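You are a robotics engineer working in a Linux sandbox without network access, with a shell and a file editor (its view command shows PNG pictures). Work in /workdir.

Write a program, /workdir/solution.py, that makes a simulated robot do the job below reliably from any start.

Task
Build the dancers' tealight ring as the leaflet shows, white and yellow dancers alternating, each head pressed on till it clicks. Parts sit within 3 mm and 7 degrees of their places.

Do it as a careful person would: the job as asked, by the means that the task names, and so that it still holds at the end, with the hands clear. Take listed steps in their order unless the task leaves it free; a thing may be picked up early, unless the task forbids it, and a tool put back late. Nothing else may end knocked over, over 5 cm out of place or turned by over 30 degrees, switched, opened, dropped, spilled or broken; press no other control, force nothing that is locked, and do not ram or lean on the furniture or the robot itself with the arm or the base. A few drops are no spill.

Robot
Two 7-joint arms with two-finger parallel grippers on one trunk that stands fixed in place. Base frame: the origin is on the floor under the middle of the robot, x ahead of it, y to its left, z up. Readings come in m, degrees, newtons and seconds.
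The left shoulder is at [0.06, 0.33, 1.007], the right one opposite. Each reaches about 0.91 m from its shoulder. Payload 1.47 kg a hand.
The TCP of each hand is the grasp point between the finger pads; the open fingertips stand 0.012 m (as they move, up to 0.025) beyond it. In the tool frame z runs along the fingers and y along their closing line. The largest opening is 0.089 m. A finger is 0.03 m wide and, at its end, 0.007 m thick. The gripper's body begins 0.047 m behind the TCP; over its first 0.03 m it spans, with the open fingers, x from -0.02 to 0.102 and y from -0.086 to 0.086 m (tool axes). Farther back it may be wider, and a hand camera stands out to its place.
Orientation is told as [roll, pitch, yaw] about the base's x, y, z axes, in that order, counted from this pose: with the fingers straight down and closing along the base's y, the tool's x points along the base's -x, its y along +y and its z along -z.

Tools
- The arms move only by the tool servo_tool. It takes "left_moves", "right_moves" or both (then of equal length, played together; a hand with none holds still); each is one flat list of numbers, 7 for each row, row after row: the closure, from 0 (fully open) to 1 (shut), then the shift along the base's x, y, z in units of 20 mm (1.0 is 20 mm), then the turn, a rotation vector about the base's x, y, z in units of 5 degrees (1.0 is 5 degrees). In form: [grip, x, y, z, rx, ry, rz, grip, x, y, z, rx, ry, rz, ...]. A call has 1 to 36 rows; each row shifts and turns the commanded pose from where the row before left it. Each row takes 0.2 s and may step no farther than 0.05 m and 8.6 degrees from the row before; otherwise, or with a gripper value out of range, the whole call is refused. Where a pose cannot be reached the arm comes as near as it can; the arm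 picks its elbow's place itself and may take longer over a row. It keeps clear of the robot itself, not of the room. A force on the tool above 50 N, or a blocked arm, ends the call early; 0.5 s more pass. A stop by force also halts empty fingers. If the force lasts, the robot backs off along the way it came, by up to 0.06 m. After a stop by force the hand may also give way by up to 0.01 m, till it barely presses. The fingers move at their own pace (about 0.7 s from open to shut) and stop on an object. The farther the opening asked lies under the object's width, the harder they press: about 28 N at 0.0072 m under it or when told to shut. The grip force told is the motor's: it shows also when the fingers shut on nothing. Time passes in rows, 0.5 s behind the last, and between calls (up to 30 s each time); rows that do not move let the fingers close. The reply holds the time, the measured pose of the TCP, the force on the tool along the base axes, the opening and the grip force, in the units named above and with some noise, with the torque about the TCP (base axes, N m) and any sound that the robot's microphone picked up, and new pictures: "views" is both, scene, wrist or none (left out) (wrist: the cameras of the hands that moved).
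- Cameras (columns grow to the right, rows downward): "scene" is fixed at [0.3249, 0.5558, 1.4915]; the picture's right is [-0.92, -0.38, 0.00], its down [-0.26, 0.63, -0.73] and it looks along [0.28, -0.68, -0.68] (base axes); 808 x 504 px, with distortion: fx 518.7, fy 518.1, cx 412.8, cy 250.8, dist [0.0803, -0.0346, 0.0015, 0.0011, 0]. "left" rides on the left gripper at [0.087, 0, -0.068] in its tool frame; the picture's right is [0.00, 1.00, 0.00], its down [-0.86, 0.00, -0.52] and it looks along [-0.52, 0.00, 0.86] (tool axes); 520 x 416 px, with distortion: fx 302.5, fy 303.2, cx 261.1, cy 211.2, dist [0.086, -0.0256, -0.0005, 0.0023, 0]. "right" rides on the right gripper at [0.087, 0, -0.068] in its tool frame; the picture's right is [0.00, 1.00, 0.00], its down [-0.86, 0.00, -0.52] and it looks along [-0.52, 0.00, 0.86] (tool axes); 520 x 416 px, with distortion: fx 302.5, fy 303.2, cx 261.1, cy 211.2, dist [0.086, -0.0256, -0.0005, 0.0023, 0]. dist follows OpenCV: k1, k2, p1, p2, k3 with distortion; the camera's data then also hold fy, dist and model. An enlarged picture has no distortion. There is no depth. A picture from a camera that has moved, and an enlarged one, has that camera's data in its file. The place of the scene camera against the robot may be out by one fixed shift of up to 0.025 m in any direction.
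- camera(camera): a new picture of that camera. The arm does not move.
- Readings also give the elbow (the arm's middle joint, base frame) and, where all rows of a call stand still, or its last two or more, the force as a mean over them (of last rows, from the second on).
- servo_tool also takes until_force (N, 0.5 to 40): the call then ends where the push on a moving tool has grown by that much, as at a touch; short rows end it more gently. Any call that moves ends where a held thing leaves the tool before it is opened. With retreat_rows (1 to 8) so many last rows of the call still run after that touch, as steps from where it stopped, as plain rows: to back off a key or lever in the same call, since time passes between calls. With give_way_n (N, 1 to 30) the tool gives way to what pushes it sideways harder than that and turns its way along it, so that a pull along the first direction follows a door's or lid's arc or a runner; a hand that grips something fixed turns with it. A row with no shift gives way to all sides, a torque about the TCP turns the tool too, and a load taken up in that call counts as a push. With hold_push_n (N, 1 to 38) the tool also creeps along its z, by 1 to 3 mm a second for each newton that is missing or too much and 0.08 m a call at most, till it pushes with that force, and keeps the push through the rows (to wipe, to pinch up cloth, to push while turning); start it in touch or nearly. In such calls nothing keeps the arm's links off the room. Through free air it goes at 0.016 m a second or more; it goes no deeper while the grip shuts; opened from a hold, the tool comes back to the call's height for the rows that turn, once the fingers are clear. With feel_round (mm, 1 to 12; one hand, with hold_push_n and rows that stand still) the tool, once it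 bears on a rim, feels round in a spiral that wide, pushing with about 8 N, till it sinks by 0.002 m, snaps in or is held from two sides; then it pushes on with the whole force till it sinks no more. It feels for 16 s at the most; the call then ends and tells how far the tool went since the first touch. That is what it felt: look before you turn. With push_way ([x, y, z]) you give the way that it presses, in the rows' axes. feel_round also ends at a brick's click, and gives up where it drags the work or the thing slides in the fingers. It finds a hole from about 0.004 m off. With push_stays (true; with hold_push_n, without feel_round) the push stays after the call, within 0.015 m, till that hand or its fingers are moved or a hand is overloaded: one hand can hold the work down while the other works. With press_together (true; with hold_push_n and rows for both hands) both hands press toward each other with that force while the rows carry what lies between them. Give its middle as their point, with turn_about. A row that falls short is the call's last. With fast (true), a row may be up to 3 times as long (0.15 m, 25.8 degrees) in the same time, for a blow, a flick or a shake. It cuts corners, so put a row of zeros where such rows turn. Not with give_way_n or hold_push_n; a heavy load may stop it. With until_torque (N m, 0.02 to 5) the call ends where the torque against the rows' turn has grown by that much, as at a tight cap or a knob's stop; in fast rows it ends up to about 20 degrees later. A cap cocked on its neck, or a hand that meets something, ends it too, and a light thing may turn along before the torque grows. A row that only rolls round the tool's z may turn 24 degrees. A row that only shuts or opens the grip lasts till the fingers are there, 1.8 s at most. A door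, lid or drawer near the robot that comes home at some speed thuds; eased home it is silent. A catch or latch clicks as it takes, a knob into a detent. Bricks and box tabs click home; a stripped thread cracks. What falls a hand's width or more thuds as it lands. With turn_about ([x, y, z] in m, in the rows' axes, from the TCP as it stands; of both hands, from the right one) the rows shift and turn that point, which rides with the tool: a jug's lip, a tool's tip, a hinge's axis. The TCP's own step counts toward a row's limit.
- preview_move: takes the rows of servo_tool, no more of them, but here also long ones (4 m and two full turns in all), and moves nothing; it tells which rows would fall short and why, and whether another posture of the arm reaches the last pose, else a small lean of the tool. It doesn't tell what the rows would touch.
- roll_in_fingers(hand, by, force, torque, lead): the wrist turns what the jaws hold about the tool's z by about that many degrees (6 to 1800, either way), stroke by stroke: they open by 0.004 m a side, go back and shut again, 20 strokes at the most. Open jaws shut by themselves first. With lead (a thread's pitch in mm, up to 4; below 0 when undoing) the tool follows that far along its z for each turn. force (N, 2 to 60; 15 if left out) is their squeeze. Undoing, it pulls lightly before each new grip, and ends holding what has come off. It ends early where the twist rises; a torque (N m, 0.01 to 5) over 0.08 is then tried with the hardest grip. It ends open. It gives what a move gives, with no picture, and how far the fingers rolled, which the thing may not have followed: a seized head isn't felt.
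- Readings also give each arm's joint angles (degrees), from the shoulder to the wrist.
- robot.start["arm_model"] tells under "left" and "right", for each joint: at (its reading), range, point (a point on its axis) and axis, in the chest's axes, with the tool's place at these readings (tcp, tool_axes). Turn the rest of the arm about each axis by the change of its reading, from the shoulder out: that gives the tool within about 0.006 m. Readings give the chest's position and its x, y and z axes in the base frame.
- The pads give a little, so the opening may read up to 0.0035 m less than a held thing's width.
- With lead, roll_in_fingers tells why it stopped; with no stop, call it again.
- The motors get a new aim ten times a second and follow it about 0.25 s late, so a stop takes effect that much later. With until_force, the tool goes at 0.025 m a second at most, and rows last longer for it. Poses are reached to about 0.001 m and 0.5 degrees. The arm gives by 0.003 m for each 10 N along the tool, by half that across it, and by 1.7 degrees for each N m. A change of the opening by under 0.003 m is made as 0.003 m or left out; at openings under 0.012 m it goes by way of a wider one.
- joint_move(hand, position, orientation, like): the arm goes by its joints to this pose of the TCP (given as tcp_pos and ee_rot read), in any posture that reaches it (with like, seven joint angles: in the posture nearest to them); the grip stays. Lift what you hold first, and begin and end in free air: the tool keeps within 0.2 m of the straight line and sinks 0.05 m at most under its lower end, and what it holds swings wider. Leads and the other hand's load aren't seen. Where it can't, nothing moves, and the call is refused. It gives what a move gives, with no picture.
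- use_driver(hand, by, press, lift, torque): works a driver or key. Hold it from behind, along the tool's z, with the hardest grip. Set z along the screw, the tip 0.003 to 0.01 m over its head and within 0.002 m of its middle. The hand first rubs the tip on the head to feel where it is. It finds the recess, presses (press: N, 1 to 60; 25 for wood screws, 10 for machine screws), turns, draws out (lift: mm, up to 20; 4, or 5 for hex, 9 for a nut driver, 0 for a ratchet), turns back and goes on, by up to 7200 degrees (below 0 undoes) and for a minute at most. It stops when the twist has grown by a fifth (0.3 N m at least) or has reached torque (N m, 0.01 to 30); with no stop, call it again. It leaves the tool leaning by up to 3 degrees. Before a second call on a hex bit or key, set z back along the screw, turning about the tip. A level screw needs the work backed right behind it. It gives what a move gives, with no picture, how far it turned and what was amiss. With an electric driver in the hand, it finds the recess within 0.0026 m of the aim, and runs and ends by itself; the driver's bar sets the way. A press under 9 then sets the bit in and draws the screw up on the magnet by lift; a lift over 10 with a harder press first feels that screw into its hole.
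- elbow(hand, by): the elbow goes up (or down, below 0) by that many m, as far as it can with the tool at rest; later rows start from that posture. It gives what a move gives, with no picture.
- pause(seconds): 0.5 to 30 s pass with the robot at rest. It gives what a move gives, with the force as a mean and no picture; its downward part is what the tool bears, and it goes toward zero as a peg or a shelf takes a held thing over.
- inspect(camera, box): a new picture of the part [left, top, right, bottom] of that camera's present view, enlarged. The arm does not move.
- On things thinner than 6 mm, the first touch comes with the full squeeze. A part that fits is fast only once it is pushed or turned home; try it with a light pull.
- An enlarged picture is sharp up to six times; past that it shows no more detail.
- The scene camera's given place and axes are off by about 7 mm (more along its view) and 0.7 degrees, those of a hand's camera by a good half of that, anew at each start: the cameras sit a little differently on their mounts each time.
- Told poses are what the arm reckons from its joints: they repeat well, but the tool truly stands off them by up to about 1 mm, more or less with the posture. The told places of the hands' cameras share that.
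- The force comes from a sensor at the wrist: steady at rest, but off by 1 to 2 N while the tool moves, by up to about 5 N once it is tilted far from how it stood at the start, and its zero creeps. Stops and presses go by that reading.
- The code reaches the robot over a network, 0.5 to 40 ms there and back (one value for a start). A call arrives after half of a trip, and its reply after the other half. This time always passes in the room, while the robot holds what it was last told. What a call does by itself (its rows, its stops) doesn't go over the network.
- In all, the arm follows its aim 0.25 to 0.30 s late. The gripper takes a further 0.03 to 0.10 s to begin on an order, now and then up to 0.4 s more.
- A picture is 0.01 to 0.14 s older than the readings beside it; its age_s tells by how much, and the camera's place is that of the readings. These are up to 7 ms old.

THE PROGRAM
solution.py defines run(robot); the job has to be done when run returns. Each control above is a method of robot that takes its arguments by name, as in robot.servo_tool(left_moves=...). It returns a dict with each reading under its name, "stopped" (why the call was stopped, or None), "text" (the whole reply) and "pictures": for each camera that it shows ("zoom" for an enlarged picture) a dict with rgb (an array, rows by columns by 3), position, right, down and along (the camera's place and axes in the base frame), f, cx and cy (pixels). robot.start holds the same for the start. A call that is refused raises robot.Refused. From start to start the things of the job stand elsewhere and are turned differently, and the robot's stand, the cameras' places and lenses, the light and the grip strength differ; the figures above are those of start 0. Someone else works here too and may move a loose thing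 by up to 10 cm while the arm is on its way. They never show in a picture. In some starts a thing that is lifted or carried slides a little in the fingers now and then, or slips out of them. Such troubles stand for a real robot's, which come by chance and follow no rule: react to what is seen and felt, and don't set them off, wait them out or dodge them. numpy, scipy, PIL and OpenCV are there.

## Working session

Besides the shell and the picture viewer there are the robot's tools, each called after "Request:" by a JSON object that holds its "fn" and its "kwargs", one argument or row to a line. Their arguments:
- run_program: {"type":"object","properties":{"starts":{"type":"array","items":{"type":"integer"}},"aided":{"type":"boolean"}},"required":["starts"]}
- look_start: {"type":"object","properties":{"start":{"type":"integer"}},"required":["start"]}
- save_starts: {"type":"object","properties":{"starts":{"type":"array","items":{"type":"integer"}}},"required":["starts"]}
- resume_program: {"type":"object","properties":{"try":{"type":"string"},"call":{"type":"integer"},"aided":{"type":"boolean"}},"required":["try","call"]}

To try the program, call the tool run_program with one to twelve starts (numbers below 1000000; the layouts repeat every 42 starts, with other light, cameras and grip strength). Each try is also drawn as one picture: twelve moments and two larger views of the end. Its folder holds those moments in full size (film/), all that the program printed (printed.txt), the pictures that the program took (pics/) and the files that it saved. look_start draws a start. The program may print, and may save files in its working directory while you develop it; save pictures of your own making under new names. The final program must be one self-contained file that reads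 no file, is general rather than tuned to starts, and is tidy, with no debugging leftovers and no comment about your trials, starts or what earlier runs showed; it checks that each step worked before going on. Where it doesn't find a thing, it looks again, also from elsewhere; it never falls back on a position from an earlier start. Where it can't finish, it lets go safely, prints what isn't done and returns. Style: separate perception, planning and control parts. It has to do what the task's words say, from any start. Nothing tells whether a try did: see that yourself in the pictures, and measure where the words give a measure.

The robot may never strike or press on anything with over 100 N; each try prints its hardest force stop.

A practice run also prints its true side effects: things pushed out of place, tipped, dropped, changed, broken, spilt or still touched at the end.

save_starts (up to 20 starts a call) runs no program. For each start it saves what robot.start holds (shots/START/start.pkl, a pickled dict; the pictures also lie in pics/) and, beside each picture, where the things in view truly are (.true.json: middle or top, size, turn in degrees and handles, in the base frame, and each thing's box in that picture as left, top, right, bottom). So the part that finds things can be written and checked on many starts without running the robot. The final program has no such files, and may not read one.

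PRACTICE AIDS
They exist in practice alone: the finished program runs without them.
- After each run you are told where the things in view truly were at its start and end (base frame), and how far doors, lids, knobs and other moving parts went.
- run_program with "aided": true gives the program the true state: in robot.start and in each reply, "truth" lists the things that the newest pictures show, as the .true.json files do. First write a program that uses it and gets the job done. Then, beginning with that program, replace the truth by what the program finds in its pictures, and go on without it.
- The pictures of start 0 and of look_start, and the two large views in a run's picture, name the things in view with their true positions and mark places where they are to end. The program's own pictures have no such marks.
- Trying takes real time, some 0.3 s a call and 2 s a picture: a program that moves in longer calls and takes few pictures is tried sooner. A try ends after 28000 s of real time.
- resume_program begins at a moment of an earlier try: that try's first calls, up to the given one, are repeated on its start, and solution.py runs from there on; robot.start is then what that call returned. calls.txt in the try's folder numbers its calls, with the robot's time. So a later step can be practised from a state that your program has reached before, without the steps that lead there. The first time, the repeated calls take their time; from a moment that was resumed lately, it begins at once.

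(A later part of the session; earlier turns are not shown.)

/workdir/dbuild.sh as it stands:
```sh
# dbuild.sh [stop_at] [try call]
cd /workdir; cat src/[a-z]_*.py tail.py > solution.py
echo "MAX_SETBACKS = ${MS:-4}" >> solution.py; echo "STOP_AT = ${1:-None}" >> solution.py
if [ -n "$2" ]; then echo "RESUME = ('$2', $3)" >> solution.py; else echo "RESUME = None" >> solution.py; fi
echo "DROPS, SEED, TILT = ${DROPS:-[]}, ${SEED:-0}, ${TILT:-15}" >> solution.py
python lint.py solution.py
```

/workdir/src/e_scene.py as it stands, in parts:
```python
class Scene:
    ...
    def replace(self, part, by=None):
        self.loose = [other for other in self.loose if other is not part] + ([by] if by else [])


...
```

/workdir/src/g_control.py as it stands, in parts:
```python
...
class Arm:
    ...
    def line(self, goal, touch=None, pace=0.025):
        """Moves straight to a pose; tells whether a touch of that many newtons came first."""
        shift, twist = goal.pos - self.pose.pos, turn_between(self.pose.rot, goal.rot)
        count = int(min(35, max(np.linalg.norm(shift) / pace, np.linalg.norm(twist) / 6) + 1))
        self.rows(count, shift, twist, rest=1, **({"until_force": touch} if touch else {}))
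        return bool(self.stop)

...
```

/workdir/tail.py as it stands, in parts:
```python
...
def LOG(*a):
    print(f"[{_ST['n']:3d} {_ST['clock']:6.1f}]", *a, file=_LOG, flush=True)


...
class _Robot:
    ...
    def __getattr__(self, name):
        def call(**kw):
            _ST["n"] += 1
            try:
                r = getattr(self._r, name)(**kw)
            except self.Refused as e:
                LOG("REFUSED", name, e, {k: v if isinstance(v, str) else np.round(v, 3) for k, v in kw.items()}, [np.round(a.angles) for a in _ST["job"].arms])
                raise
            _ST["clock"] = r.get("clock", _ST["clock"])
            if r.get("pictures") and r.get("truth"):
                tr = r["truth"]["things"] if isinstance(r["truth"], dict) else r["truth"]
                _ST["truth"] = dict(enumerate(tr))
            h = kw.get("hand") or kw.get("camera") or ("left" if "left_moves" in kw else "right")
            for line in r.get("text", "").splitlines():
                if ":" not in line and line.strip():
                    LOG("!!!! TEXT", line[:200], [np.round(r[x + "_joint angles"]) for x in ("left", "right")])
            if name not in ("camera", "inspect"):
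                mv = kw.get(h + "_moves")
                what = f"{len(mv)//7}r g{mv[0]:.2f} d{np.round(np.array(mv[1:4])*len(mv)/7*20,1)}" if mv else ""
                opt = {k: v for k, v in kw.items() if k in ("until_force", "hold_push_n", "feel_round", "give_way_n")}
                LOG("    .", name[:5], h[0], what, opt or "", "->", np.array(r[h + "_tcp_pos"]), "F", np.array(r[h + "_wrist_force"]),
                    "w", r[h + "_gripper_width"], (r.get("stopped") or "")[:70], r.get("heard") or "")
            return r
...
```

Request:
{"fn": "run_program", "kwargs": {
  "starts": [171,175,176,135,136,137,138,139,140,141,142,143],
  "aided": true
}}

```text
start 171: the program ran to its end; ended at 10 s after 5 calls; force stops 0; side effects: none; picture: runs/033_start171/film.png
truly, at the start (base frame, m): slotted disc middle [0.618, 0.009, 0.749], turned -83.0 degrees; dancer middle [0.509, 0.33, 0.791], turned -93.0 degrees; dancer middle [0.579, 0.327, 0.791], turned -93.0 degrees; dancer middle [0.649, 0.324, 0.791], turned -93.0 degrees; dancer middle [0.644, 0.234, 0.791], turned -93.0 degrees; dancer middle [0.574, 0.237, 0.791], turned -93.0 degrees; dancer middle [0.505, 0.24, 0.791], turned -93.0 degrees; brass holder middle [0.452, -0.231, 0.752], turned -137.0 degrees; battery tealight middle [0.666, -0.384, 0.763], turned 118.0 degrees; clear tube shade middle [0.682, -0.224, 0.785], turned -94.0 degrees; bead head middle [0.849, -0.256, 0.749], turned 121.0 degrees; bead head middle [0.44, -0.344, 0.749], turned 58.0 degrees; bead head middle [0.461, -0.301, 0.749], turned -132.0 degrees; bead head middle [0.457, -0.141, 0.749], turned -32.0 degrees; bead head middle [0.583, -0.218, 0.757], turned -94.0 degrees; bead head middle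 [0.642, -0.314, 0.757], turned -23.0 degrees
truly, at the end (base frame, m): slotted disc middle [0.618, 0.009, 0.749], turned -83.0 degrees; dancer middle [0.509, 0.33, 0.791], turned -93.0 degrees; dancer middle [0.579, 0.327, 0.791], turned -93.0 degrees; dancer middle [0.649, 0.324, 0.791], turned -93.0 degrees; dancer middle [0.644, 0.234, 0.791], turned -93.0 degrees; dancer middle [0.574, 0.237, 0.791], turned -93.0 degrees; dancer middle [0.505, 0.24, 0.791], turned -93.0 degrees; brass holder middle [0.452, -0.231, 0.752], turned -137.0 degrees; bead head middle [0.44, -0.344, 0.749], turned 58.0 degrees; bead head middle [0.461, -0.301, 0.749], turned -132.0 degrees; bead head middle [0.457, -0.141, 0.749], turned -32.0 degrees; bead head middle [0.583, -0.218, 0.757], turned -94.0 degrees; board of dancers middle [0.577, 0.282, 0.749], turned -93.0 degrees; board of lamp parts middle [0.613, -0.219, 0.744], turned -94.0 degrees
in call
    LOG("!!!! TEXT", line[:200], [np.round(r[x + "_joint angles"]) for x in ("left", "right")])
                                           ~^^^^^^^^^^^^^^^^^^^^^
KeyError: 'left_joint angles'

filled None calls 5 clock 9.8 real 8

start 175: the program ran to its end; ended at 10 s after 5 calls; force stops 0; side effects: none; picture: runs/033_start175/film.png
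truly, at the start (base frame, m): slotted disc middle [0.553, 0.14, 0.749], turned -97.0 degrees; dancer middle [0.473, 0.421, 0.791], turned -85.0 degrees; dancer middle [0.543, 0.428, 0.791], turned -85.0 degrees; dancer middle [0.613, 0.434, 0.791], turned -85.0 degrees; dancer middle [0.621, 0.345, 0.791], turned -85.0 degrees; dancer middle [0.552, 0.338, 0.791], turned -85.0 degrees; dancer middle [0.482, 0.331, 0.791], turned -85.0 degrees; brass holder middle [0.749, -0.158, 0.752], turned 77.0 degrees; battery tealight middle [0.399, -0.159, 0.763], turned 84.0 degrees; clear tube shade middle [0.425, -0.323, 0.777], turned 110.0 degrees; bead head middle [0.394, -0.084, 0.749], turned 172.0 degrees; bead head middle [0.408, 0.177, 0.749], turned 54.0 degrees; bead head middle [0.686, -0.308, 0.749], turned 76.0 degrees; bead head middle [0.577, -0.327, 0.749], turned 68.0 degrees; bead head middle [0.52, -0.13, 0.757], turned -90.0 degrees; bead head middle [0.609, -0.215, 0.757], turned 5.0 degrees
truly, at the end (base frame, m): slotted disc middle [0.553, 0.14, 0.749], turned -97.0 degrees; dancer middle [0.473, 0.421, 0.791], turned -85.0 degrees; dancer middle [0.543, 0.428, 0.791], turned -85.0 degrees; dancer middle [0.613, 0.434, 0.791], turned -85.0 degrees; dancer middle [0.621, 0.345, 0.791], turned -85.0 degrees; dancer middle [0.552, 0.338, 0.791], turned -85.0 degrees; dancer middle [0.482, 0.331, 0.791], turned -85.0 degrees; brass holder middle [0.749, -0.158, 0.752], turned 77.0 degrees; battery tealight middle [0.399, -0.159, 0.763], turned 84.0 degrees; clear tube shade middle [0.425, -0.323, 0.777], turned 110.0 degrees; bead head middle [0.394, -0.084, 0.749], turned 172.0 degrees; bead head middle [0.408, 0.177, 0.749], turned 54.0 degrees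; bead head middle [0.686, -0.308, 0.749], turned 76.0 degrees; bead head middle [0.577, -0.327, 0.749], turned 68.0 degrees; bead head middle [0.52, -0.13, 0.757], turned -90.0 degrees; bead head middle [0.609, -0.215, 0.757], turned 5.0 degrees
in call
    LOG("!!!! TEXT", line[:200], [np.round(r[x + "_joint angles"]) for x in ("left", "right")])
                                           ~^^^^^^^^^^^^^^^^^^^^^
KeyError: 'left_joint angles'

filled None calls 5 clock 9.8 real 7

start 176: the program ran to its end; ended at 11 s after 5 calls; force stops 0; side effects: none; picture: runs/033_start176/film.png
truly, at the start (base frame, m): slotted disc middle [0.537, 0.111, 0.749], turned -101.0 degrees; dancer middle [0.455, 0.434, 0.791], turned -86.0 degrees; dancer middle [0.525, 0.439, 0.791], turned -86.0 degrees; dancer middle [0.595, 0.444, 0.791], turned -86.0 degrees; dancer middle [0.602, 0.355, 0.791], turned -86.0 degrees; dancer middle [0.532, 0.349, 0.791], turned -86.0 degrees; dancer middle [0.462, 0.344, 0.791], turned -86.0 degrees; brass holder middle [0.385, 0.068, 0.752], turned -78.0 degrees; battery tealight middle [0.396, -0.03, 0.763], turned 28.0 degrees; clear tube shade middle [0.632, -0.126, 0.785], turned -91.0 degrees; bead head middle [0.401, 0.189, 0.749], turned 121.0 degrees; bead head middle [0.483, -0.248, 0.749], turned 11.0 degrees; bead head middle [0.37, -0.099, 0.749], turned -147.0 degrees; bead head middle [0.736, -0.197, 0.749], turned 135.0 degrees; bead head middle [0.532, -0.124, 0.757], turned -91.0 degrees; bead head middle [0.41, -0.21, 0.749], turned -64.0 degrees
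truly, at the end (base frame, m): slotted disc middle [0.537, 0.111, 0.749], turned -101.0 degrees; dancer middle [0.455, 0.434, 0.791], turned -86.0 degrees; dancer middle [0.525, 0.439, 0.791], turned -86.0 degrees; dancer middle [0.595, 0.444, 0.791], turned -86.0 degrees; dancer middle [0.602, 0.355, 0.791], turned -86.0 degrees; dancer middle [0.532, 0.349, 0.791], turned -86.0 degrees; dancer middle [0.462, 0.344, 0.791], turned -86.0 degrees; brass holder middle [0.385, 0.068, 0.752], turned -78.0 degrees; battery tealight middle [0.396, -0.03, 0.763], turned 28.0 degrees; clear tube shade middle [0.632, -0.126, 0.785], turned -91.0 degrees; bead head middle [0.401, 0.189, 0.749], turned 121.0 degrees; bead head middle [0.483, -0.248, 0.749], turned 11.0 degrees; bead head middle [0.37, -0.099, 0.749], turned -147.0 degrees; bead head middle [0.532, -0.124, 0.757], turned -91.0 degrees; bead head middle [0.41, -0.21, 0.749], turned -64.0 degrees; board of dancers middle [0.528, 0.394, 0.749], turned -86.0 degrees
in call
    LOG("!!!! TEXT", line[:200], [np.round(r[x + "_joint angles"]) for x in ("left", "right")])
                                           ~^^^^^^^^^^^^^^^^^^^^^
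KeyError: 'left_joint angles'

filled None calls 5 clock 11.4 real 10

start 135: the program ran to its end; ended at 10 s after 5 calls; force stops 0; side effects: none; picture: runs/033_start135/film.png
truly, at the start (base frame, m): slotted disc middle [0.685, 0.076, 0.749], turned -71.0 degrees; dancer middle [0.565, 0.409, 0.791], turned -102.0 degrees; dancer middle [0.633, 0.395, 0.791], turned -102.0 degrees; dancer middle [0.702, 0.38, 0.791], turned -102.0 degrees; dancer middle [0.683, 0.292, 0.791], turned -102.0 degrees; dancer middle [0.615, 0.307, 0.791], turned -102.0 degrees; dancer middle [0.546, 0.321, 0.791], turned -102.0 degrees; brass holder middle [0.487, -0.219, 0.752], turned 133.0 degrees; battery tealight middle [0.571, -0.328, 0.763], turned 55.0 degrees; clear tube shade middle [0.685, -0.34, 0.777], turned -94.0 degrees; bead head middle [0.712, -0.263, 0.757], turned -174.0 degrees; bead head middle [0.483, -0.032, 0.749], turned 110.0 degrees; bead head middle [0.494, -0.131, 0.749], turned 22.0 degrees; bead head middle [0.822, -0.218, 0.749], turned -33.0 degrees; bead head middle [0.62, -0.18, 0.757], turned -90.0 degrees; bead head middle [0.496, 0.06, 0.749], turned 65.0 degrees
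truly, at the end (base frame, m): slotted disc middle [0.685, 0.076, 0.749], turned -71.0 degrees; dancer middle [0.565, 0.409, 0.791], turned -102.0 degrees; dancer middle [0.633, 0.395, 0.791], turned -102.0 degrees; dancer middle [0.702, 0.38, 0.791], turned -102.0 degrees; dancer middle [0.683, 0.292, 0.791], turned -102.0 degrees; dancer middle [0.615, 0.307, 0.791], turned -102.0 degrees; dancer middle [0.546, 0.321, 0.791], turned -102.0 degrees; brass holder middle [0.487, -0.219, 0.752], turned 133.0 degrees; battery tealight middle [0.571, -0.328, 0.763], turned 55.0 degrees; clear tube shade middle [0.685, -0.34, 0.777], turned -94.0 degrees; bead head middle [0.712, -0.263, 0.757], turned -174.0 degrees; bead head middle [0.483, -0.032, 0.749], turned 110.0 degrees; bead head middle [0.494, -0.131, 0.749], turned 22.0 degrees; bead head middle [0.822, -0.218, 0.749], turned -33.0 degrees; bead head middle [0.62, -0.18, 0.757], turned -90.0 degrees; bead head middle [0.496, 0.06, 0.749], turned 65.0 degrees
in call
    LOG("!!!! TEXT", line[:200], [np.round(r[x + "_joint angles"]) for x in ("left", "right")])
                                           ~^^^^^^^^^^^^^^^^^^^^^
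KeyError: 'left_joint angles'

filled None calls 5 clock 9.7 real 8

start 136: the program ran to its end; ended at 10 s after 5 calls; force stops 0; side effects: none; picture: runs/033_start136/film.png
truly, at the start (base frame, m): slotted disc middle [0.649, 0.031, 0.749], turned -70.0 degrees; dancer middle [0.558, 0.313, 0.791], turned -83.0 degrees; dancer middle [0.628, 0.322, 0.791], turned -83.0 degrees; dancer middle [0.697, 0.331, 0.791], turned -83.0 degrees; dancer middle [0.709, 0.242, 0.791], turned -83.0 degrees; dancer middle [0.639, 0.233, 0.791], turned -83.0 degrees; dancer middle [0.57, 0.224, 0.791], turned -83.0 degrees; brass holder middle [0.876, -0.327, 0.752], turned -66.0 degrees; battery tealight middle [0.908, -0.23, 0.763], turned 135.0 degrees; clear tube shade middle [0.586, -0.397, 0.777], turned -165.0 degrees; bead head middle [0.478, -0.052, 0.749], turned -89.0 degrees; bead head middle [0.469, 0.066, 0.749], turned -175.0 degrees; bead head middle [0.715, -0.422, 0.749], turned -32.0 degrees; bead head middle [0.501, -0.153, 0.749], turned -159.0 degrees; bead head middle [0.62, -0.23, 0.757], turned -90.0 degrees; bead head middle [0.509, -0.216, 0.749], turned 114.0 degrees
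truly, at the end (base frame, m): slotted disc middle [0.649, 0.031, 0.749], turned -70.0 degrees; dancer middle [0.558, 0.313, 0.791], turned -83.0 degrees; dancer middle [0.628, 0.322, 0.791], turned -83.0 degrees; dancer middle [0.697, 0.331, 0.791], turned -83.0 degrees; dancer middle [0.709, 0.242, 0.791], turned -83.0 degrees; dancer middle [0.639, 0.233, 0.791], turned -83.0 degrees; dancer middle [0.57, 0.224, 0.791], turned -83.0 degrees; brass holder middle [0.876, -0.327, 0.752], turned -66.0 degrees; battery tealight middle [0.908, -0.23, 0.763], turned 135.0 degrees; clear tube shade middle [0.586, -0.397, 0.777], turned -165.0 degrees; bead head middle [0.478, -0.052, 0.749], turned -89.0 degrees; bead head middle [0.469, 0.066, 0.749], turned -175.0 degrees; bead head middle [0.715, -0.422, 0.749], turned -32.0 degrees; bead head middle [0.501, -0.153, 0.749], turned -159.0 degrees; bead head middle [0.62, -0.23, 0.757], turned -90.0 degrees; bead head middle [0.509, -0.216, 0.749], turned 114.0 degrees
in call
    LOG("!!!! TEXT", line[:200], [np.round(r[x + "_joint angles"]) for x in ("left", "right")])
                                           ~^^^^^^^^^^^^^^^^^^^^^
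KeyError: 'left_joint angles'

filled None calls 5 clock 9.7 real 9

start 137: the program ran to its end; ended at 11 s after 5 calls; force stops 0; side effects: none; picture: runs/033_start137/film.png
truly, at the start (base frame, m): slotted disc middle [0.585, 0.047, 0.749], turned -76.0 degrees; dancer middle [0.491, 0.334, 0.791], turned -99.0 degrees; dancer middle [0.56, 0.323, 0.791], turned -99.0 degrees; dancer middle [0.629, 0.312, 0.791], turned -99.0 degrees; dancer middle [0.615, 0.223, 0.791], turned -99.0 degrees; dancer middle [0.546, 0.234, 0.791], turned -99.0 degrees; dancer middle [0.476, 0.245, 0.791], turned -99.0 degrees; brass holder middle [0.403, 0.026, 0.752], turned 179.0 degrees; battery tealight middle [0.752, -0.299, 0.763], turned -141.0 degrees; clear tube shade middle [0.681, -0.389, 0.777], turned -56.0 degrees; bead head middle [0.413, -0.182, 0.749], turned -20.0 degrees; bead head middle [0.409, -0.302, 0.749], turned -42.0 degrees; bead head middle [0.538, -0.438, 0.749], turned -164.0 degrees; bead head middle [0.701, -0.221, 0.749], turned -159.0 degrees; bead head middle [0.52, -0.23, 0.757], turned -90.0 degrees; bead head middle [0.405, -0.126, 0.749], turned -50.0 degrees
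truly, at the end (base frame, m): slotted disc middle [0.585, 0.047, 0.749], turned -76.0 degrees; dancer middle [0.491, 0.334, 0.791], turned -99.0 degrees; dancer middle [0.56, 0.323, 0.791], turned -99.0 degrees; dancer middle [0.629, 0.312, 0.791], turned -99.0 degrees; dancer middle [0.615, 0.223, 0.791], turned -99.0 degrees; dancer middle [0.546, 0.234, 0.791], turned -99.0 degrees; dancer middle [0.476, 0.245, 0.791], turned -99.0 degrees; brass holder middle [0.403, 0.026, 0.752], turned 179.0 degrees; battery tealight middle [0.752, -0.299, 0.763], turned -141.0 degrees; clear tube shade middle [0.681, -0.389, 0.777], turned -56.0 degrees; bead head middle [0.413, -0.182, 0.749], turned -20.0 degrees; bead head middle [0.409, -0.302, 0.749], turned -42.0 degrees; bead head middle [0.538, -0.438, 0.749], turned -164.0 degrees; bead head middle [0.701, -0.221, 0.749], turned -159.0 degrees; bead head middle [0.52, -0.23, 0.757], turned -90.0 degrees; bead head middle [0.405, -0.126, 0.749], turned -50.0 degrees
in call
    LOG("!!!! TEXT", line[:200], [np.round(r[x + "_joint angles"]) for x in ("left", "right")])
                                           ~^^^^^^^^^^^^^^^^^^^^^
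KeyError: 'left_joint angles'

filled None calls 5 clock 10.6 real 8

start 138: the program ran to its end; ended at 10 s after 5 calls; force stops 0; side effects: none; picture: runs/033_start138/film.png
truly, at the start (base frame, m): slotted disc middle [0.537, 0.082, 0.749], turned -117.0 degrees; dancer middle [0.478, 0.36, 0.791], turned -77.0 degrees; dancer middle [0.546, 0.376, 0.791], turned -77.0 degrees; dancer middle [0.615, 0.392, 0.791], turned -77.0 degrees; dancer middle [0.635, 0.304, 0.791], turned -77.0 degrees; dancer middle [0.567, 0.288, 0.791], turned -77.0 degrees; dancer middle [0.499, 0.273, 0.791], turned -77.0 degrees; brass holder middle [0.755, -0.2, 0.752], turned -157.0 degrees; battery tealight middle [0.398, -0.169, 0.763], turned 90.0 degrees; clear tube shade middle [0.655, -0.285, 0.782], turned 59.0 degrees; bead head middle [0.398, -0.043, 0.749], turned 161.0 degrees; bead head middle [0.532, -0.383, 0.749], turned 110.0 degrees; bead head middle [0.401, -0.244, 0.749], turned -17.0 degrees; bead head middle [0.682, -0.102, 0.749], turned 107.0 degrees; bead head middle [0.52, -0.18, 0.757], turned -90.0 degrees; bead head middle [0.402, 0.014, 0.749], turned 9.0 degrees
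truly, at the end (base frame, m): slotted disc middle [0.537, 0.082, 0.749], turned -117.0 degrees; dancer middle [0.478, 0.36, 0.791], turned -77.0 degrees; dancer middle [0.546, 0.376, 0.791], turned -77.0 degrees; dancer middle [0.615, 0.392, 0.791], turned -77.0 degrees; dancer middle [0.635, 0.304, 0.791], turned -77.0 degrees; dancer middle [0.567, 0.288, 0.791], turned -77.0 degrees; dancer middle [0.499, 0.273, 0.791], turned -77.0 degrees; brass holder middle [0.755, -0.2, 0.752], turned -157.0 degrees; battery tealight middle [0.398, -0.169, 0.763], turned 90.0 degrees; clear tube shade middle [0.655, -0.285, 0.782], turned 59.0 degrees; bead head middle [0.398, -0.043, 0.749], turned 161.0 degrees; bead head middle [0.532, -0.383, 0.749], turned 110.0 degrees; bead head middle [0.401, -0.244, 0.749], turned -17.0 degrees; bead head middle [0.682, -0.102, 0.749], turned 107.0 degrees; bead head middle [0.52, -0.18, 0.757], turned -90.0 degrees; bead head middle [0.402, 0.014, 0.749], turned 9.0 degrees
in call
    LOG("!!!! TEXT", line[:200], [np.round(r[x + "_joint angles"]) for x in ("left", "right")])
                                           ~^^^^^^^^^^^^^^^^^^^^^
KeyError: 'left_joint angles'

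filled None calls 5 clock 10.3 real 8

start 139: the program ran to its end; ended at 10 s after 5 calls; force stops 0; side effects: none; picture: runs/033_start139/film.png
truly, at the start (base frame, m): slotted disc middle [0.587, 0.011, 0.749], turned -92.0 degrees; dancer middle [0.483, 0.332, 0.791], turned -92.0 degrees; dancer middle [0.553, 0.33, 0.791], turned -92.0 degrees; dancer middle [0.623, 0.328, 0.791], turned -92.0 degrees; dancer middle [0.62, 0.238, 0.791], turned -92.0 degrees; dancer middle [0.55, 0.24, 0.791], turned -92.0 degrees; dancer middle [0.48, 0.242, 0.791], turned -92.0 degrees; brass holder middle [0.403, -0.175, 0.752], turned 58.0 degrees; battery tealight middle [0.401, -0.053, 0.763], turned -51.0 degrees; clear tube shade middle [0.754, -0.255, 0.777], turned -4.0 degrees; bead head middle [0.709, -0.177, 0.749], turned -129.0 degrees; bead head middle [0.422, -0.376, 0.749], turned -98.0 degrees; bead head middle [0.464, -0.376, 0.749], turned -59.0 degrees; bead head middle [0.41, 0.144, 0.749], turned 44.0 degrees; bead head middle [0.52, -0.23, 0.757], turned -90.0 degrees; bead head middle [0.387, 0.054, 0.749], turned -36.0 degrees
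truly, at the end (base frame, m): slotted disc middle [0.587, 0.011, 0.749], turned -92.0 degrees; dancer middle [0.483, 0.332, 0.791], turned -92.0 degrees; dancer middle [0.553, 0.33, 0.791], turned -92.0 degrees; dancer middle [0.623, 0.328, 0.791], turned -92.0 degrees; dancer middle [0.62, 0.238, 0.791], turned -92.0 degrees; dancer middle [0.55, 0.24, 0.791], turned -92.0 degrees; dancer middle [0.48, 0.242, 0.791], turned -92.0 degrees; brass holder middle [0.403, -0.175, 0.752], turned 58.0 degrees; battery tealight middle [0.401, -0.053, 0.763], turned -51.0 degrees; clear tube shade middle [0.754, -0.255, 0.777], turned -4.0 degrees; bead head middle [0.709, -0.177, 0.749], turned -129.0 degrees; bead head middle [0.422, -0.376, 0.749], turned -98.0 degrees; bead head middle [0.464, -0.376, 0.749], turned -59.0 degrees; bead head middle [0.41, 0.144, 0.749], turned 44.0 degrees; bead head middle [0.52, -0.23, 0.757], turned -90.0 degrees; bead head middle [0.387, 0.054, 0.749], turned -36.0 degrees
in call
    LOG("!!!! TEXT", line[:200], [np.round(r[x + "_joint angles"]) for x in ("left", "right")])
                                           ~^^^^^^^^^^^^^^^^^^^^^
KeyError: 'left_joint angles'

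filled None calls 5 clock 9.5 real 8

start 140: the program ran to its end; ended at 10 s after 5 calls; force stops 0; side effects: none; picture: runs/033_start140/film.png
truly, at the start (base frame, m): slotted disc middle [0.636, -0.066, 0.749], turned -80.0 degrees; dancer middle [0.491, 0.213, 0.791], turned -73.0 degrees; dancer middle [0.558, 0.234, 0.791], turned -73.0 degrees; dancer middle [0.625, 0.255, 0.791], turned -73.0 degrees; dancer middle [0.652, 0.169, 0.791], turned -73.0 degrees; dancer middle [0.585, 0.148, 0.791], turned -73.0 degrees; dancer middle [0.519, 0.127, 0.791], turned -73.0 degrees; brass holder middle [0.625, -0.268, 0.76], turned -90.0 degrees; battery tealight middle [0.625, -0.392, 0.77], turned -90.0 degrees; clear tube shade middle [0.558, -0.52, 0.777], turned 117.0 degrees; bead head middle [0.446, -0.248, 0.749], turned 63.0 degrees; bead head middle [0.44, -0.437, 0.749], turned 30.0 degrees; bead head middle [0.773, -0.421, 0.749], turned -100.0 degrees; bead head middle [0.698, -0.472, 0.749], turned 106.0 degrees; bead head middle [0.57, -0.33, 0.757], turned -90.0 degrees; bead head middle [0.453, -0.354, 0.749], turned -156.0 degrees
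truly, at the end (base frame, m): slotted disc middle [0.636, -0.066, 0.749], turned -80.0 degrees; dancer middle [0.491, 0.213, 0.791], turned -73.0 degrees; dancer middle [0.558, 0.234, 0.791], turned -73.0 degrees; dancer middle [0.625, 0.255, 0.791], turned -73.0 degrees; dancer middle [0.652, 0.169, 0.791], turned -73.0 degrees; dancer middle [0.585, 0.148, 0.791], turned -73.0 degrees; dancer middle [0.519, 0.127, 0.791], turned -73.0 degrees; brass holder middle [0.625, -0.268, 0.76], turned -90.0 degrees; battery tealight middle [0.625, -0.392, 0.77], turned -90.0 degrees; clear tube shade middle [0.558, -0.52, 0.777], turned 117.0 degrees; bead head middle [0.446, -0.248, 0.749], turned 63.0 degrees; bead head middle [0.44, -0.437, 0.749], turned 30.0 degrees; bead head middle [0.773, -0.421, 0.749], turned -100.0 degrees; bead head middle [0.698, -0.472, 0.749], turned 106.0 degrees; bead head middle [0.57, -0.33, 0.757], turned -90.0 degrees; bead head middle [0.453, -0.354, 0.749], turned -156.0 degrees
in call
    LOG("!!!! TEXT", line[:200], [np.round(r[x + "_joint angles"]) for x in ("left", "right")])
                                           ~^^^^^^^^^^^^^^^^^^^^^
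KeyError: 'left_joint angles'

filled None calls 5 clock 9.5 real 7

start 141: the program ran to its end; ended at 10 s after 5 calls; force stops 0; side effects: none; picture: runs/033_start141/film.png
truly, at the start (base frame, m): slotted disc middle [0.561, 0.021, 0.749], turned -101.0 degrees; dancer middle [0.47, 0.339, 0.791], turned -94.0 degrees; dancer middle [0.539, 0.334, 0.791], turned -94.0 degrees; dancer middle [0.609, 0.328, 0.791], turned -94.0 degrees; dancer middle [0.603, 0.239, 0.791], turned -94.0 degrees; dancer middle [0.533, 0.244, 0.791], turned -94.0 degrees; dancer middle [0.463, 0.249, 0.791], turned -94.0 degrees; brass holder middle [0.393, -0.141, 0.752], turned -50.0 degrees; battery tealight middle [0.642, -0.377, 0.763], turned 73.0 degrees; clear tube shade middle [0.41, 0.013, 0.777], turned 144.0 degrees; bead head middle [0.419, -0.292, 0.749], turned 20.0 degrees; bead head middle [0.407, -0.246, 0.749], turned 39.0 degrees; bead head middle [0.545, -0.407, 0.749], turned -129.0 degrees; bead head middle [0.383, -0.065, 0.749], turned 71.0 degrees; bead head middle [0.52, -0.23, 0.757], turned -90.0 degrees; bead head middle [0.818, -0.255, 0.749], turned 158.0 degrees
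truly, at the end (base frame, m): slotted disc middle [0.561, 0.021, 0.749], turned -101.0 degrees; dancer middle [0.47, 0.339, 0.791], turned -94.0 degrees; dancer middle [0.539, 0.334, 0.791], turned -94.0 degrees; dancer middle [0.609, 0.328, 0.791], turned -94.0 degrees; dancer middle [0.603, 0.239, 0.791], turned -94.0 degrees; dancer middle [0.533, 0.244, 0.791], turned -94.0 degrees; dancer middle [0.463, 0.249, 0.791], turned -94.0 degrees; brass holder middle [0.393, -0.141, 0.752], turned -50.0 degrees; battery tealight middle [0.642, -0.377, 0.763], turned 73.0 degrees; clear tube shade middle [0.41, 0.013, 0.777], turned 144.0 degrees; bead head middle [0.419, -0.292, 0.749], turned 20.0 degrees; bead head middle [0.407, -0.246, 0.749], turned 39.0 degrees; bead head middle [0.545, -0.407, 0.749], turned -129.0 degrees; bead head middle [0.383, -0.065, 0.749], turned 71.0 degrees; bead head middle [0.52, -0.23, 0.757], turned -90.0 degrees; bead head middle [0.818, -0.255, 0.749], turned 158.0 degrees
in call
    LOG("!!!! TEXT", line[:200], [np.round(r[x + "_joint angles"]) for x in ("left", "right")])
                                           ~^^^^^^^^^^^^^^^^^^^^^
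KeyError: 'left_joint angles'

filled None calls 5 clock 9.6 real 7

start 142: the program ran to its end; ended at 10 s after 5 calls; force stops 0; side effects: none; picture: runs/033_start142/film.png
truly, at the start (base frame, m): slotted disc middle [0.717, 0.1, 0.749], turned -55.0 degrees; dancer middle [0.623, 0.381, 0.791], turned -86.0 degrees; dancer middle [0.693, 0.385, 0.791], turned -86.0 degrees; dancer middle [0.763, 0.39, 0.791], turned -86.0 degrees; dancer middle [0.768, 0.3, 0.791], turned -86.0 degrees; dancer middle [0.699, 0.295, 0.791], turned -86.0 degrees; dancer middle [0.629, 0.291, 0.791], turned -86.0 degrees; brass holder middle [0.558, -0.19, 0.752], turned 162.0 degrees; battery tealight middle [0.894, -0.233, 0.763], turned 116.0 degrees; clear tube shade middle [0.779, -0.174, 0.785], turned -92.0 degrees; bead head middle [0.634, -0.261, 0.757], turned -90.0 degrees; bead head middle [0.835, -0.348, 0.749], turned -8.0 degrees; bead head middle [0.544, 0.03, 0.749], turned 45.0 degrees; bead head middle [0.555, 0.226, 0.749], turned 57.0 degrees; bead head middle [0.679, -0.171, 0.757], turned -92.0 degrees; bead head middle [0.768, -0.287, 0.749], turned 167.0 degrees
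truly, at the end (base frame, m): slotted disc middle [0.717, 0.1, 0.749], turned -55.0 degrees; dancer middle [0.623, 0.381, 0.791], turned -86.0 degrees; dancer middle [0.693, 0.385, 0.791], turned -86.0 degrees; dancer middle [0.763, 0.39, 0.791], turned -86.0 degrees; dancer middle [0.768, 0.3, 0.791], turned -86.0 degrees; dancer middle [0.699, 0.295, 0.791], turned -86.0 degrees; dancer middle [0.629, 0.291, 0.791], turned -86.0 degrees; brass holder middle [0.558, -0.19, 0.752], turned 162.0 degrees; battery tealight middle [0.894, -0.233, 0.763], turned 116.0 degrees; clear tube shade middle [0.779, -0.174, 0.785], turned -92.0 degrees; bead head middle [0.634, -0.261, 0.757], turned -90.0 degrees; bead head middle [0.835, -0.348, 0.749], turned -8.0 degrees; bead head middle [0.544, 0.03, 0.749], turned 45.0 degrees; bead head middle [0.555, 0.226, 0.749], turned 57.0 degrees; bead head middle [0.679, -0.171, 0.757], turned -92.0 degrees; bead head middle [0.768, -0.287, 0.749], turned 167.0 degrees
in call
    LOG("!!!! TEXT", line[:200], [np.round(r[x + "_joint angles"]) for x in ("left", "right")])
                                           ~^^^^^^^^^^^^^^^^^^^^^
KeyError: 'left_joint angles'

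filled None calls 5 clock 9.8 real 7

start 143: the program ran to its end; ended at 10 s after 5 calls; force stops 0; side effects: none; picture: runs/033_start143/film.png
truly, at the start (base frame, m): slotted disc middle [0.575, -0.007, 0.749], turned -82.0 degrees; dancer middle [0.46, 0.269, 0.791], turned -89.0 degrees; dancer middle [0.53, 0.271, 0.791], turned -89.0 degrees; dancer middle [0.6, 0.272, 0.791], turned -89.0 degrees; dancer middle [0.601, 0.182, 0.791], turned -89.0 degrees; dancer middle [0.531, 0.181, 0.791], turned -89.0 degrees; dancer middle [0.461, 0.179, 0.791], turned -89.0 degrees; brass holder middle [0.41, 0.08, 0.752], turned -26.0 degrees; battery tealight middle [0.407, -0.433, 0.763], turned 134.0 degrees; clear tube shade middle [0.62, -0.28, 0.785], turned -90.0 degrees; bead head middle [0.678, -0.195, 0.749], turned -13.0 degrees; bead head middle [0.586, -0.483, 0.749], turned 39.0 degrees; bead head middle [0.431, -0.209, 0.749], turned 49.0 degrees; bead head middle [0.392, 0.015, 0.749], turned -3.0 degrees; bead head middle [0.52, -0.28, 0.757], turned -90.0 degrees; bead head middle [0.683, -0.382, 0.749], turned 57.0 degrees
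truly, at the end (base frame, m): slotted disc middle [0.575, -0.007, 0.749], turned -82.0 degrees; dancer middle [0.46, 0.269, 0.791], turned -89.0 degrees; dancer middle [0.53, 0.271, 0.791], turned -89.0 degrees; dancer middle [0.6, 0.272, 0.791], turned -89.0 degrees; dancer middle [0.601, 0.182, 0.791], turned -89.0 degrees; dancer middle [0.531, 0.181, 0.791], turned -89.0 degrees; dancer middle [0.461, 0.179, 0.791], turned -89.0 degrees; brass holder middle [0.41, 0.08, 0.752], turned -26.0 degrees; battery tealight middle [0.407, -0.433, 0.763], turned 134.0 degrees; clear tube shade middle [0.62, -0.28, 0.785], turned -90.0 degrees; bead head middle [0.678, -0.195, 0.749], turned -13.0 degrees; bead head middle [0.586, -0.483, 0.749], turned 39.0 degrees; bead head middle [0.431, -0.209, 0.749], turned 49.0 degrees; bead head middle [0.392, 0.015, 0.749], turned -3.0 degrees; bead head middle [0.52, -0.28, 0.757], turned -90.0 degrees; bead head middle [0.683, -0.382, 0.749], turned 57.0 degrees
in call
    LOG("!!!! TEXT", line[:200], [np.round(r[x + "_joint angles"]) for x in ("left", "right")])
                                           ~^^^^^^^^^^^^^^^^^^^^^
KeyError: 'left_joint angles'

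filled None calls 5 clock 9.6 real 6
```

```bash
cd /workdir && python - <<'E'
s=open('tail.py').read()
s=s.replace('''                if ":" not in line and line.strip():
                    LOG("!!!! TEXT", line[:200], [np.round(r[x + "_joint angles"]) for x in ("left", "right")])''','''                if ":" not in line and line.strip() and name not in ("camera", "inspect"):
                    LOG("!!!! TEXT", line[:200], [np.round(r.get(x + "_joint angles", [])) for x in ("left", "right")])''')
open('tail.py','w').write(s)
E
MS=14 bash dbuild.sh; sed -n 85,164p src/g_control.py; sed -n 1,150p src/h_job.py
```

```text
            for stop in (Stand(self.kinematics.chain(halfway)[0], halfway), stand):
                self.swing(stop, halvings - 1)
        if self.misses(stand.pose)[0] > 0.01:
            raise Trouble(f"the {self.hand} arm fell short")

    def press(self, force, seconds, **options):
        """Bears down with a force, following whatever gives way."""
        self.rows(int(round(seconds / 0.2)), hold_push_n=force, push_way=[0, 0, -1], **options)

    def press_till_click(self):
        """Bears down ever harder and then eases off; tells whether a click was heard.

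        The arm gives sideways under the push, which is made up for on the way.
        """
        spot, offset, clicks = self.pose.pos, np.zeros(3), self.clicks
        for force in (4, 10, 15, 19, 23, 27):
            drift = at_height(spot - self.pose.pos, 0)
            self.press(force, 1.0, shift=drift)
            offset = offset + drift
            if self.clicks > clicks:
                break
        self.press(1, 1.2, shift=-offset)
        self.line(self.pose.shifted(UP * 0.015), pace=5 * MM)
        return self.clicks > clicks

    def wipe(self, shift, space):
        """Bears lightly on a thing and goes sideways, slowly enough to follow it down a step.

        It ends early where the fingertips have come down on what else the space holds.
        """
        pieces = int(np.linalg.norm(shift) / 0.012) + 1
        self.press(5, 1.6)
        for _ in range(pieces):
            self.press(5, 1.6, shift=shift / pieces)
            if space.room(self.pose.shifted(-UP * MM), 0.0) < 0:
                break
        self.line(self.pose.shifted(UP * 0.015), pace=5 * MM)

    def lower_and_open(self):
        """Lets go of a part once it bears on whatever is below it."""
        if self.held:
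            drop = self.load().cloud[:, 2].min() - TABLE
            self.line(self.pose.shifted(-UP * drop), touch=3)
        self.open_to(self.opening + 0.012)

    def open_to(self, opening):
        self.held = None
        closure = float(np.clip(1 - opening / WIDEST, 0, 1))
        if abs(closure - self.closure) > 0.01:
            self.closure = closure
            self.rows(2)

    def shut(self):
        self.closure = 1.0
        self.rows(2)

    def view(self, picture):
        return View(picture, self.eye, self.pose, self.opening)

    def look(self, point=None, size=None):
        """A picture; given a point and a size, one enlarged to show about that much round it."""
        if point is not None:
            lens = self.lens.from_hand(self.pose)
            whole = np.array(lens.free.shape[::-1])
            half = whole / 2 * max(size * lens.scale(point) / whole[1], 1 / 5)
            if half[0] < 0.4 * whole[0]:
                centre = np.clip(lens.project(point), half, whole - half)
                box = np.rint([centre - half, centre + half]).astype(int).ravel().tolist()
                return self.view(self.robot.inspect(camera=self.hand, box=box)["pictures"]["zoom"])
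        return self.view(self.robot.camera(camera=self.hand)["pictures"][self.hand])

    def load(self):
        """The held part in the base frame."""
        return Thing(self.held.part.shape, self.pose @ self.held.part.pose)

    def grip(self):
        return Grip(self.held.part.pose.inverse(), self.held.width, 0)


Held = collections.namedtuple("Held", "part width")


# ======================================================================================
# The job: the leaflet's steps, each checked before the next.
# ======================================================================================

class Job:
    SETBACKS, FAILURES_IN_A_ROW, PRESSES = 36, 16, 3
    SHOTS = {"left": [(0.44, 0.33), (0.70, 0.33)],
             "right": [(0.44, -0.325), (0.70, -0.325), (0.70, 0.0), (0.46, 0.0)]}

    def __init__(self, robot):
        self.arms = [Arm(robot, hand) for hand in ("left", "right")]
        self.scene = self.planner = None
        self.surveys = self.setbacks = self.failures = 0
        self.acquainted = self.unsure = self.has_room = False
        self.lost = None
        self.unpressed, self.clicked, self.doubted = [], set(), set()

    def count_failures(self, count):
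        self.failures = count
        if self.planner:
            self.planner.restlessness = 25 * max(0, count - 1)

    # Getting about

    def rise(self, arm):
        """Draws a hand straight up out of the things on the table."""
        airway = self.planner.present_airway(arm)
        lift = airway.lift(arm.pose)
        if lift > 6 * MM:
            hover = airway.hover(arm.pose)
            arm.move(hover.pose if hover else arm.pose.shifted(UP * lift), within=6 * MM)

    def fly(self, arm, stand):
        self.rise(arm)
        shift, twist = arm.misses(stand.pose)
        if shift > 3 * MM or twist > 2:
            for stop in self.planner.present_airway(arm).route(stand):
                arm.swing(stop)

    def travel(self, arm, stand):
        """Takes one arm to a stand, with the other out of its way."""
        for other in self.arms:
            if other is not arm:
                self.fly(other, other.home)
        self.fly(arm, stand)

    # Looking

    def survey(self):
        """Pictures of the whole table from high above; each time from slightly elsewhere.

        The fingers are shut meanwhile: open, they would hide one spot from two views at once.
        """
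        offset = (X_AXIS + UP) * 0.02 * (self.surveys % 3) + UP * 1.2
        self.surveys += 1
        rot, views = level_tool(0, 31), []
        for arm in self.arms:
            arm.shut()
            for x, y in self.SHOTS[arm.hand]:
                tool = Pose(offset + (x, y, 0) - rot @ CAMERA.pos, rot)
                angles = arm.kinematics.solve(tool)
                if angles is not None:
                    arm.swing(Stand(tool, angles))
                    views.append(arm.look())
            arm.swing(arm.home)
            arm.open_to(WIDEST)
        return views

    def get_to_know(self):
        """Maps the table, finds the disc, sets both cameras right on it and lists the parts."""
        for arm in self.arms:
            if self.planner:
                self.fly(arm, arm.home)
            else:
                arm.swing(arm.home)
        views = self.survey()
        for arm in self.arms:
            learn_table_tint([view for view in views if view.eye is arm.eye])
        self.scene = Scene(views)
        self.scene.find_disc(views)
        self.planner = Planner(self.scene, self.arms)
        for arm in reversed(self.arms):
            stands = self.planner.all_round(arm, self.scene.disc.middle)
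            self.scene.disc = calibrate(self.looks(arm, stands), self.scene.disc)
        self.scene.table = Table(views)
        self.take_stock(views)
        self.scene.table.add_rails(self.scene.loose)

    def looks(self, arm, stands, *enlarged):
        views = []
        for stand in stands:
            self.travel(arm, stand)
            views.append(arm.look(*enlarged))
        if not views:
            raise Trouble(f"the {arm.hand} camera has nowhere to look from")
        return views

    def take_stock(self, views, ring_views=()):
        """Lists the loose parts; what is not found standing is sought toppled as well.

        Fallen dancers, and fallen parts next to another thing, get a closer look at once.
        """
        scene, table = self.scene, self.scene.table
        scene.loose, parts, aslant = [], [], []
        if scene.needed(WHITE) + scene.needed(YELLOW):
            arm, sides = self.planner.arms_for(table.rack)[0], (150, 180, 210, 120, 240)
            stands = self.planner.lookouts(arm, Thing(WHITE, Pose(table.rack)), sides, 0.34, 35)
            aslant = self.looks(arm, list(stands.values())[:3])
        for shape in (WHITE, YELLOW):
            parts += scene.sought(shape, aslant, table.rack - 0.2, table.rack + 0.2)
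        for shape in (HOLDER, TEALIGHT, TUBE, HEAD):
            found = scene.sought(shape, views, table.low, table.high)
            if shape is self.lost or len(found) < scene.needed(shape):
                found += scene.sought(shape, views, table.low, table.high, toppled=True)
                found += scene.sought_at_ring(shape, ring_views) if ring_views else []
            parts += found
        doubtful = [part for part in scene.list_loose(parts) if part.shape is self.lost][:3]
        for shape in (WHITE, YELLOW):
            doubtful += scene.sought_fallen(shape, [*views, *ring_views, *aslant], spare=shape is self.lost)
        for part in doubtful:
            if not scene.is_listed(part):
                self.examine(part)

    def check_ring(self):
        """Looks the ring over from two sides, notes which parts sit in it and gives the pictures.

        The holder and the tealight lie too deep to be knocked out, or to be seen well later on.
        """
        scene = self.scene
        above = Thing(TUBE, scene.disc.pose.shifted(UP * 0.06))
        arm, stands = self.planner.two_lookouts(above, distances=(0.26, 0.32))
        views = self.looks(arm, stands, scene.disc.middle + UP * 0.04, 0.22)
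        scene.follow_disc(views)
        empty = scene.empty_seats()
        for seat in reversed(SEATS):
            if seat not in empty and seat.shape not in (HOLDER, TEALIGHT) and not scene.holds(seat, views):
                self.strike_off(seat)
        for seat in empty:
            if seat.base in (None, *scene.filled) and scene.holds(seat, views, SURE):
                self.tick_off(seat)
        return views

    def tick_off(self, seat):
        self.scene.filled.append(seat)
        if seat in PEGS and seat not in self.clicked:
            self.unpressed += [seat] * self.PRESSES

    def strike_off(self, seat):
```

Request:
{"fn": "run_program", "kwargs": {
  "starts": [171,175],
  "aided": true
}}

```text
start 171: the program ran to its end; ended at 1020 s after 756 calls; force stops 0; side effects: none; picture: runs/034_start171/film.png
truly, at the start (base frame, m): slotted disc middle [0.618, 0.009, 0.749], turned -83.0 degrees; dancer middle [0.509, 0.33, 0.791], turned -93.0 degrees; dancer middle [0.579, 0.327, 0.791], turned -93.0 degrees; dancer middle [0.649, 0.324, 0.791], turned -93.0 degrees; dancer middle [0.644, 0.234, 0.791], turned -93.0 degrees; dancer middle [0.574, 0.237, 0.791], turned -93.0 degrees; dancer middle [0.505, 0.24, 0.791], turned -93.0 degrees; brass holder middle [0.452, -0.231, 0.752], turned -137.0 degrees; battery tealight middle [0.666, -0.384, 0.763], turned 118.0 degrees; clear tube shade middle [0.682, -0.224, 0.785], turned -94.0 degrees; bead head middle [0.849, -0.256, 0.749], turned 121.0 degrees; bead head middle [0.44, -0.344, 0.749], turned 58.0 degrees; bead head middle [0.461, -0.301, 0.749], turned -132.0 degrees; bead head middle [0.457, -0.141, 0.749], turned -32.0 degrees; bead head middle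 [0.583, -0.218, 0.757], turned -94.0 degrees; bead head middle [0.642, -0.314, 0.757], turned -23.0 degrees
truly, at the end (base frame, m): slotted disc middle [0.603, 0.022, 0.749], turned -83.0 degrees; dancer middle [0.664, 0.03, 0.791], turned 97.0 degrees; dancer middle [0.542, 0.015, 0.791], turned 97.0 degrees; dancer middle [0.579, -0.034, 0.791], turned 157.0 degrees; dancer middle [0.64, -0.027, 0.791], turned 37.0 degrees; dancer middle [0.567, 0.071, 0.791], turned 37.0 degrees; dancer middle [0.627, 0.078, 0.791], turned -23.0 degrees; brass holder middle [0.603, 0.022, 0.76], turned -116.0 degrees; battery tealight middle [0.603, 0.023, 0.775], turned 171.0 degrees; clear tube shade middle [0.604, 0.022, 0.795], turned -71.0 degrees; bead head middle [0.567, 0.071, 0.834], turned 125.0 degrees; bead head middle [0.579, -0.034, 0.834], turned -173.0 degrees; bead head middle [0.664, 0.03, 0.834], turned -105.0 degrees; bead head middle [0.627, 0.078, 0.834], turned 3.0 degrees; bead head middle [0.542, 0.015, 0.834], turned -72.0 degrees; bead head middle [0.64, -0.027, 0.834], turned 82.0 degrees
The ring is built.
filled 15 calls 756 clock 1020.2 real 970

start 175: the program ran to its end; ended at 624 s after 493 calls; force stops 0; side effects: none; picture: runs/034_start175/film.png
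truly, at the start (base frame, m): slotted disc middle [0.553, 0.14, 0.749], turned -97.0 degrees; dancer middle [0.473, 0.421, 0.791], turned -85.0 degrees; dancer middle [0.543, 0.428, 0.791], turned -85.0 degrees; dancer middle [0.613, 0.434, 0.791], turned -85.0 degrees; dancer middle [0.621, 0.345, 0.791], turned -85.0 degrees; dancer middle [0.552, 0.338, 0.791], turned -85.0 degrees; dancer middle [0.482, 0.331, 0.791], turned -85.0 degrees; brass holder middle [0.749, -0.158, 0.752], turned 77.0 degrees; battery tealight middle [0.399, -0.159, 0.763], turned 84.0 degrees; clear tube shade middle [0.425, -0.323, 0.777], turned 110.0 degrees; bead head middle [0.394, -0.084, 0.749], turned 172.0 degrees; bead head middle [0.408, 0.177, 0.749], turned 54.0 degrees; bead head middle [0.686, -0.308, 0.749], turned 76.0 degrees; bead head middle [0.577, -0.327, 0.749], turned 68.0 degrees; bead head middle [0.52, -0.13, 0.757], turned -90.0 degrees; bead head middle [0.609, -0.215, 0.757], turned 5.0 degrees
truly, at the end (base frame, m): slotted disc middle [0.553, 0.14, 0.749], turned -97.0 degrees; dancer middle [0.59, 0.189, 0.791], turned 143.0 degrees; dancer middle [0.529, 0.196, 0.791], turned -157.0 degrees; dancer middle [0.577, 0.084, 0.791], turned -157.0 degrees; dancer middle [0.614, 0.133, 0.791], turned -97.0 degrees; dancer middle [0.493, 0.147, 0.791], turned -97.0 degrees; dancer middle [0.517, 0.092, 0.791], turned -37.0 degrees; brass holder middle [0.553, 0.14, 0.76], turned 99.0 degrees; battery tealight middle [0.553, 0.141, 0.775], turned 94.0 degrees; clear tube shade middle [0.553, 0.141, 0.795], turned 147.0 degrees; bead head middle [0.529, 0.196, 0.834], turned -136.0 degrees; bead head middle [0.493, 0.147, 0.834], turned -161.0 degrees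; bead head middle [0.59, 0.189, 0.834], turned 132.0 degrees; bead head middle [0.577, 0.084, 0.834], turned 99.0 degrees; bead head middle [0.614, 0.133, 0.834], turned -64.0 degrees; bead head middle [0.517, 0.092, 0.834], turned 33.0 degrees
The ring is built.
filled 15 calls 493 clock 623.6 real 582
```

```bash
cd /workdir; for r in 034_start171 034_start175; do echo $r; grep -a '!!!!' runs/$r/log.txt | cut -c1-220 | head -20; grep -ac '!!!!' runs/$r/log.txt; done; cat sm.sh lg.sh
```

```text
034_start171
[305  397.6] !!!! TROUBLE the head is not where it was @ fill/pick/confirmed
[359  466.5] !!!! TROUBLE the head does not sit in its place @ fill/_insert2/insert/check_seat
2
034_start175
0
# sm.sh run from to : summary of decisions
bash lg.sh $1 ${2:-0} ${3:-9999} ${4:-190} | grep "studied\|!!!!\|hindr\|dragging [lr]\|DEV\|REFUSED\|STEP\|transfer [lr]\|feel_round\|Error" | awk '/transfer/{t=$0;next} {if(t)print t;t="";print}' | awk '/STEP/{s=$5 $6; if(s==p)next; p=s} {print}' | sed 's/([0-9.]*s)//; s/ real [0-9]*//; s/\] yaw.*//'
# lg.sh run from to : calls from..to
awk -v a=$2 -v b=$3 '/^\[/{n=substr($0,2,3)+0} n>=a&&n<=b' runs/$1/log.txt | grep -v "    look " | cut -c1-${4:-170} | sed 's/  */ /g'
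```

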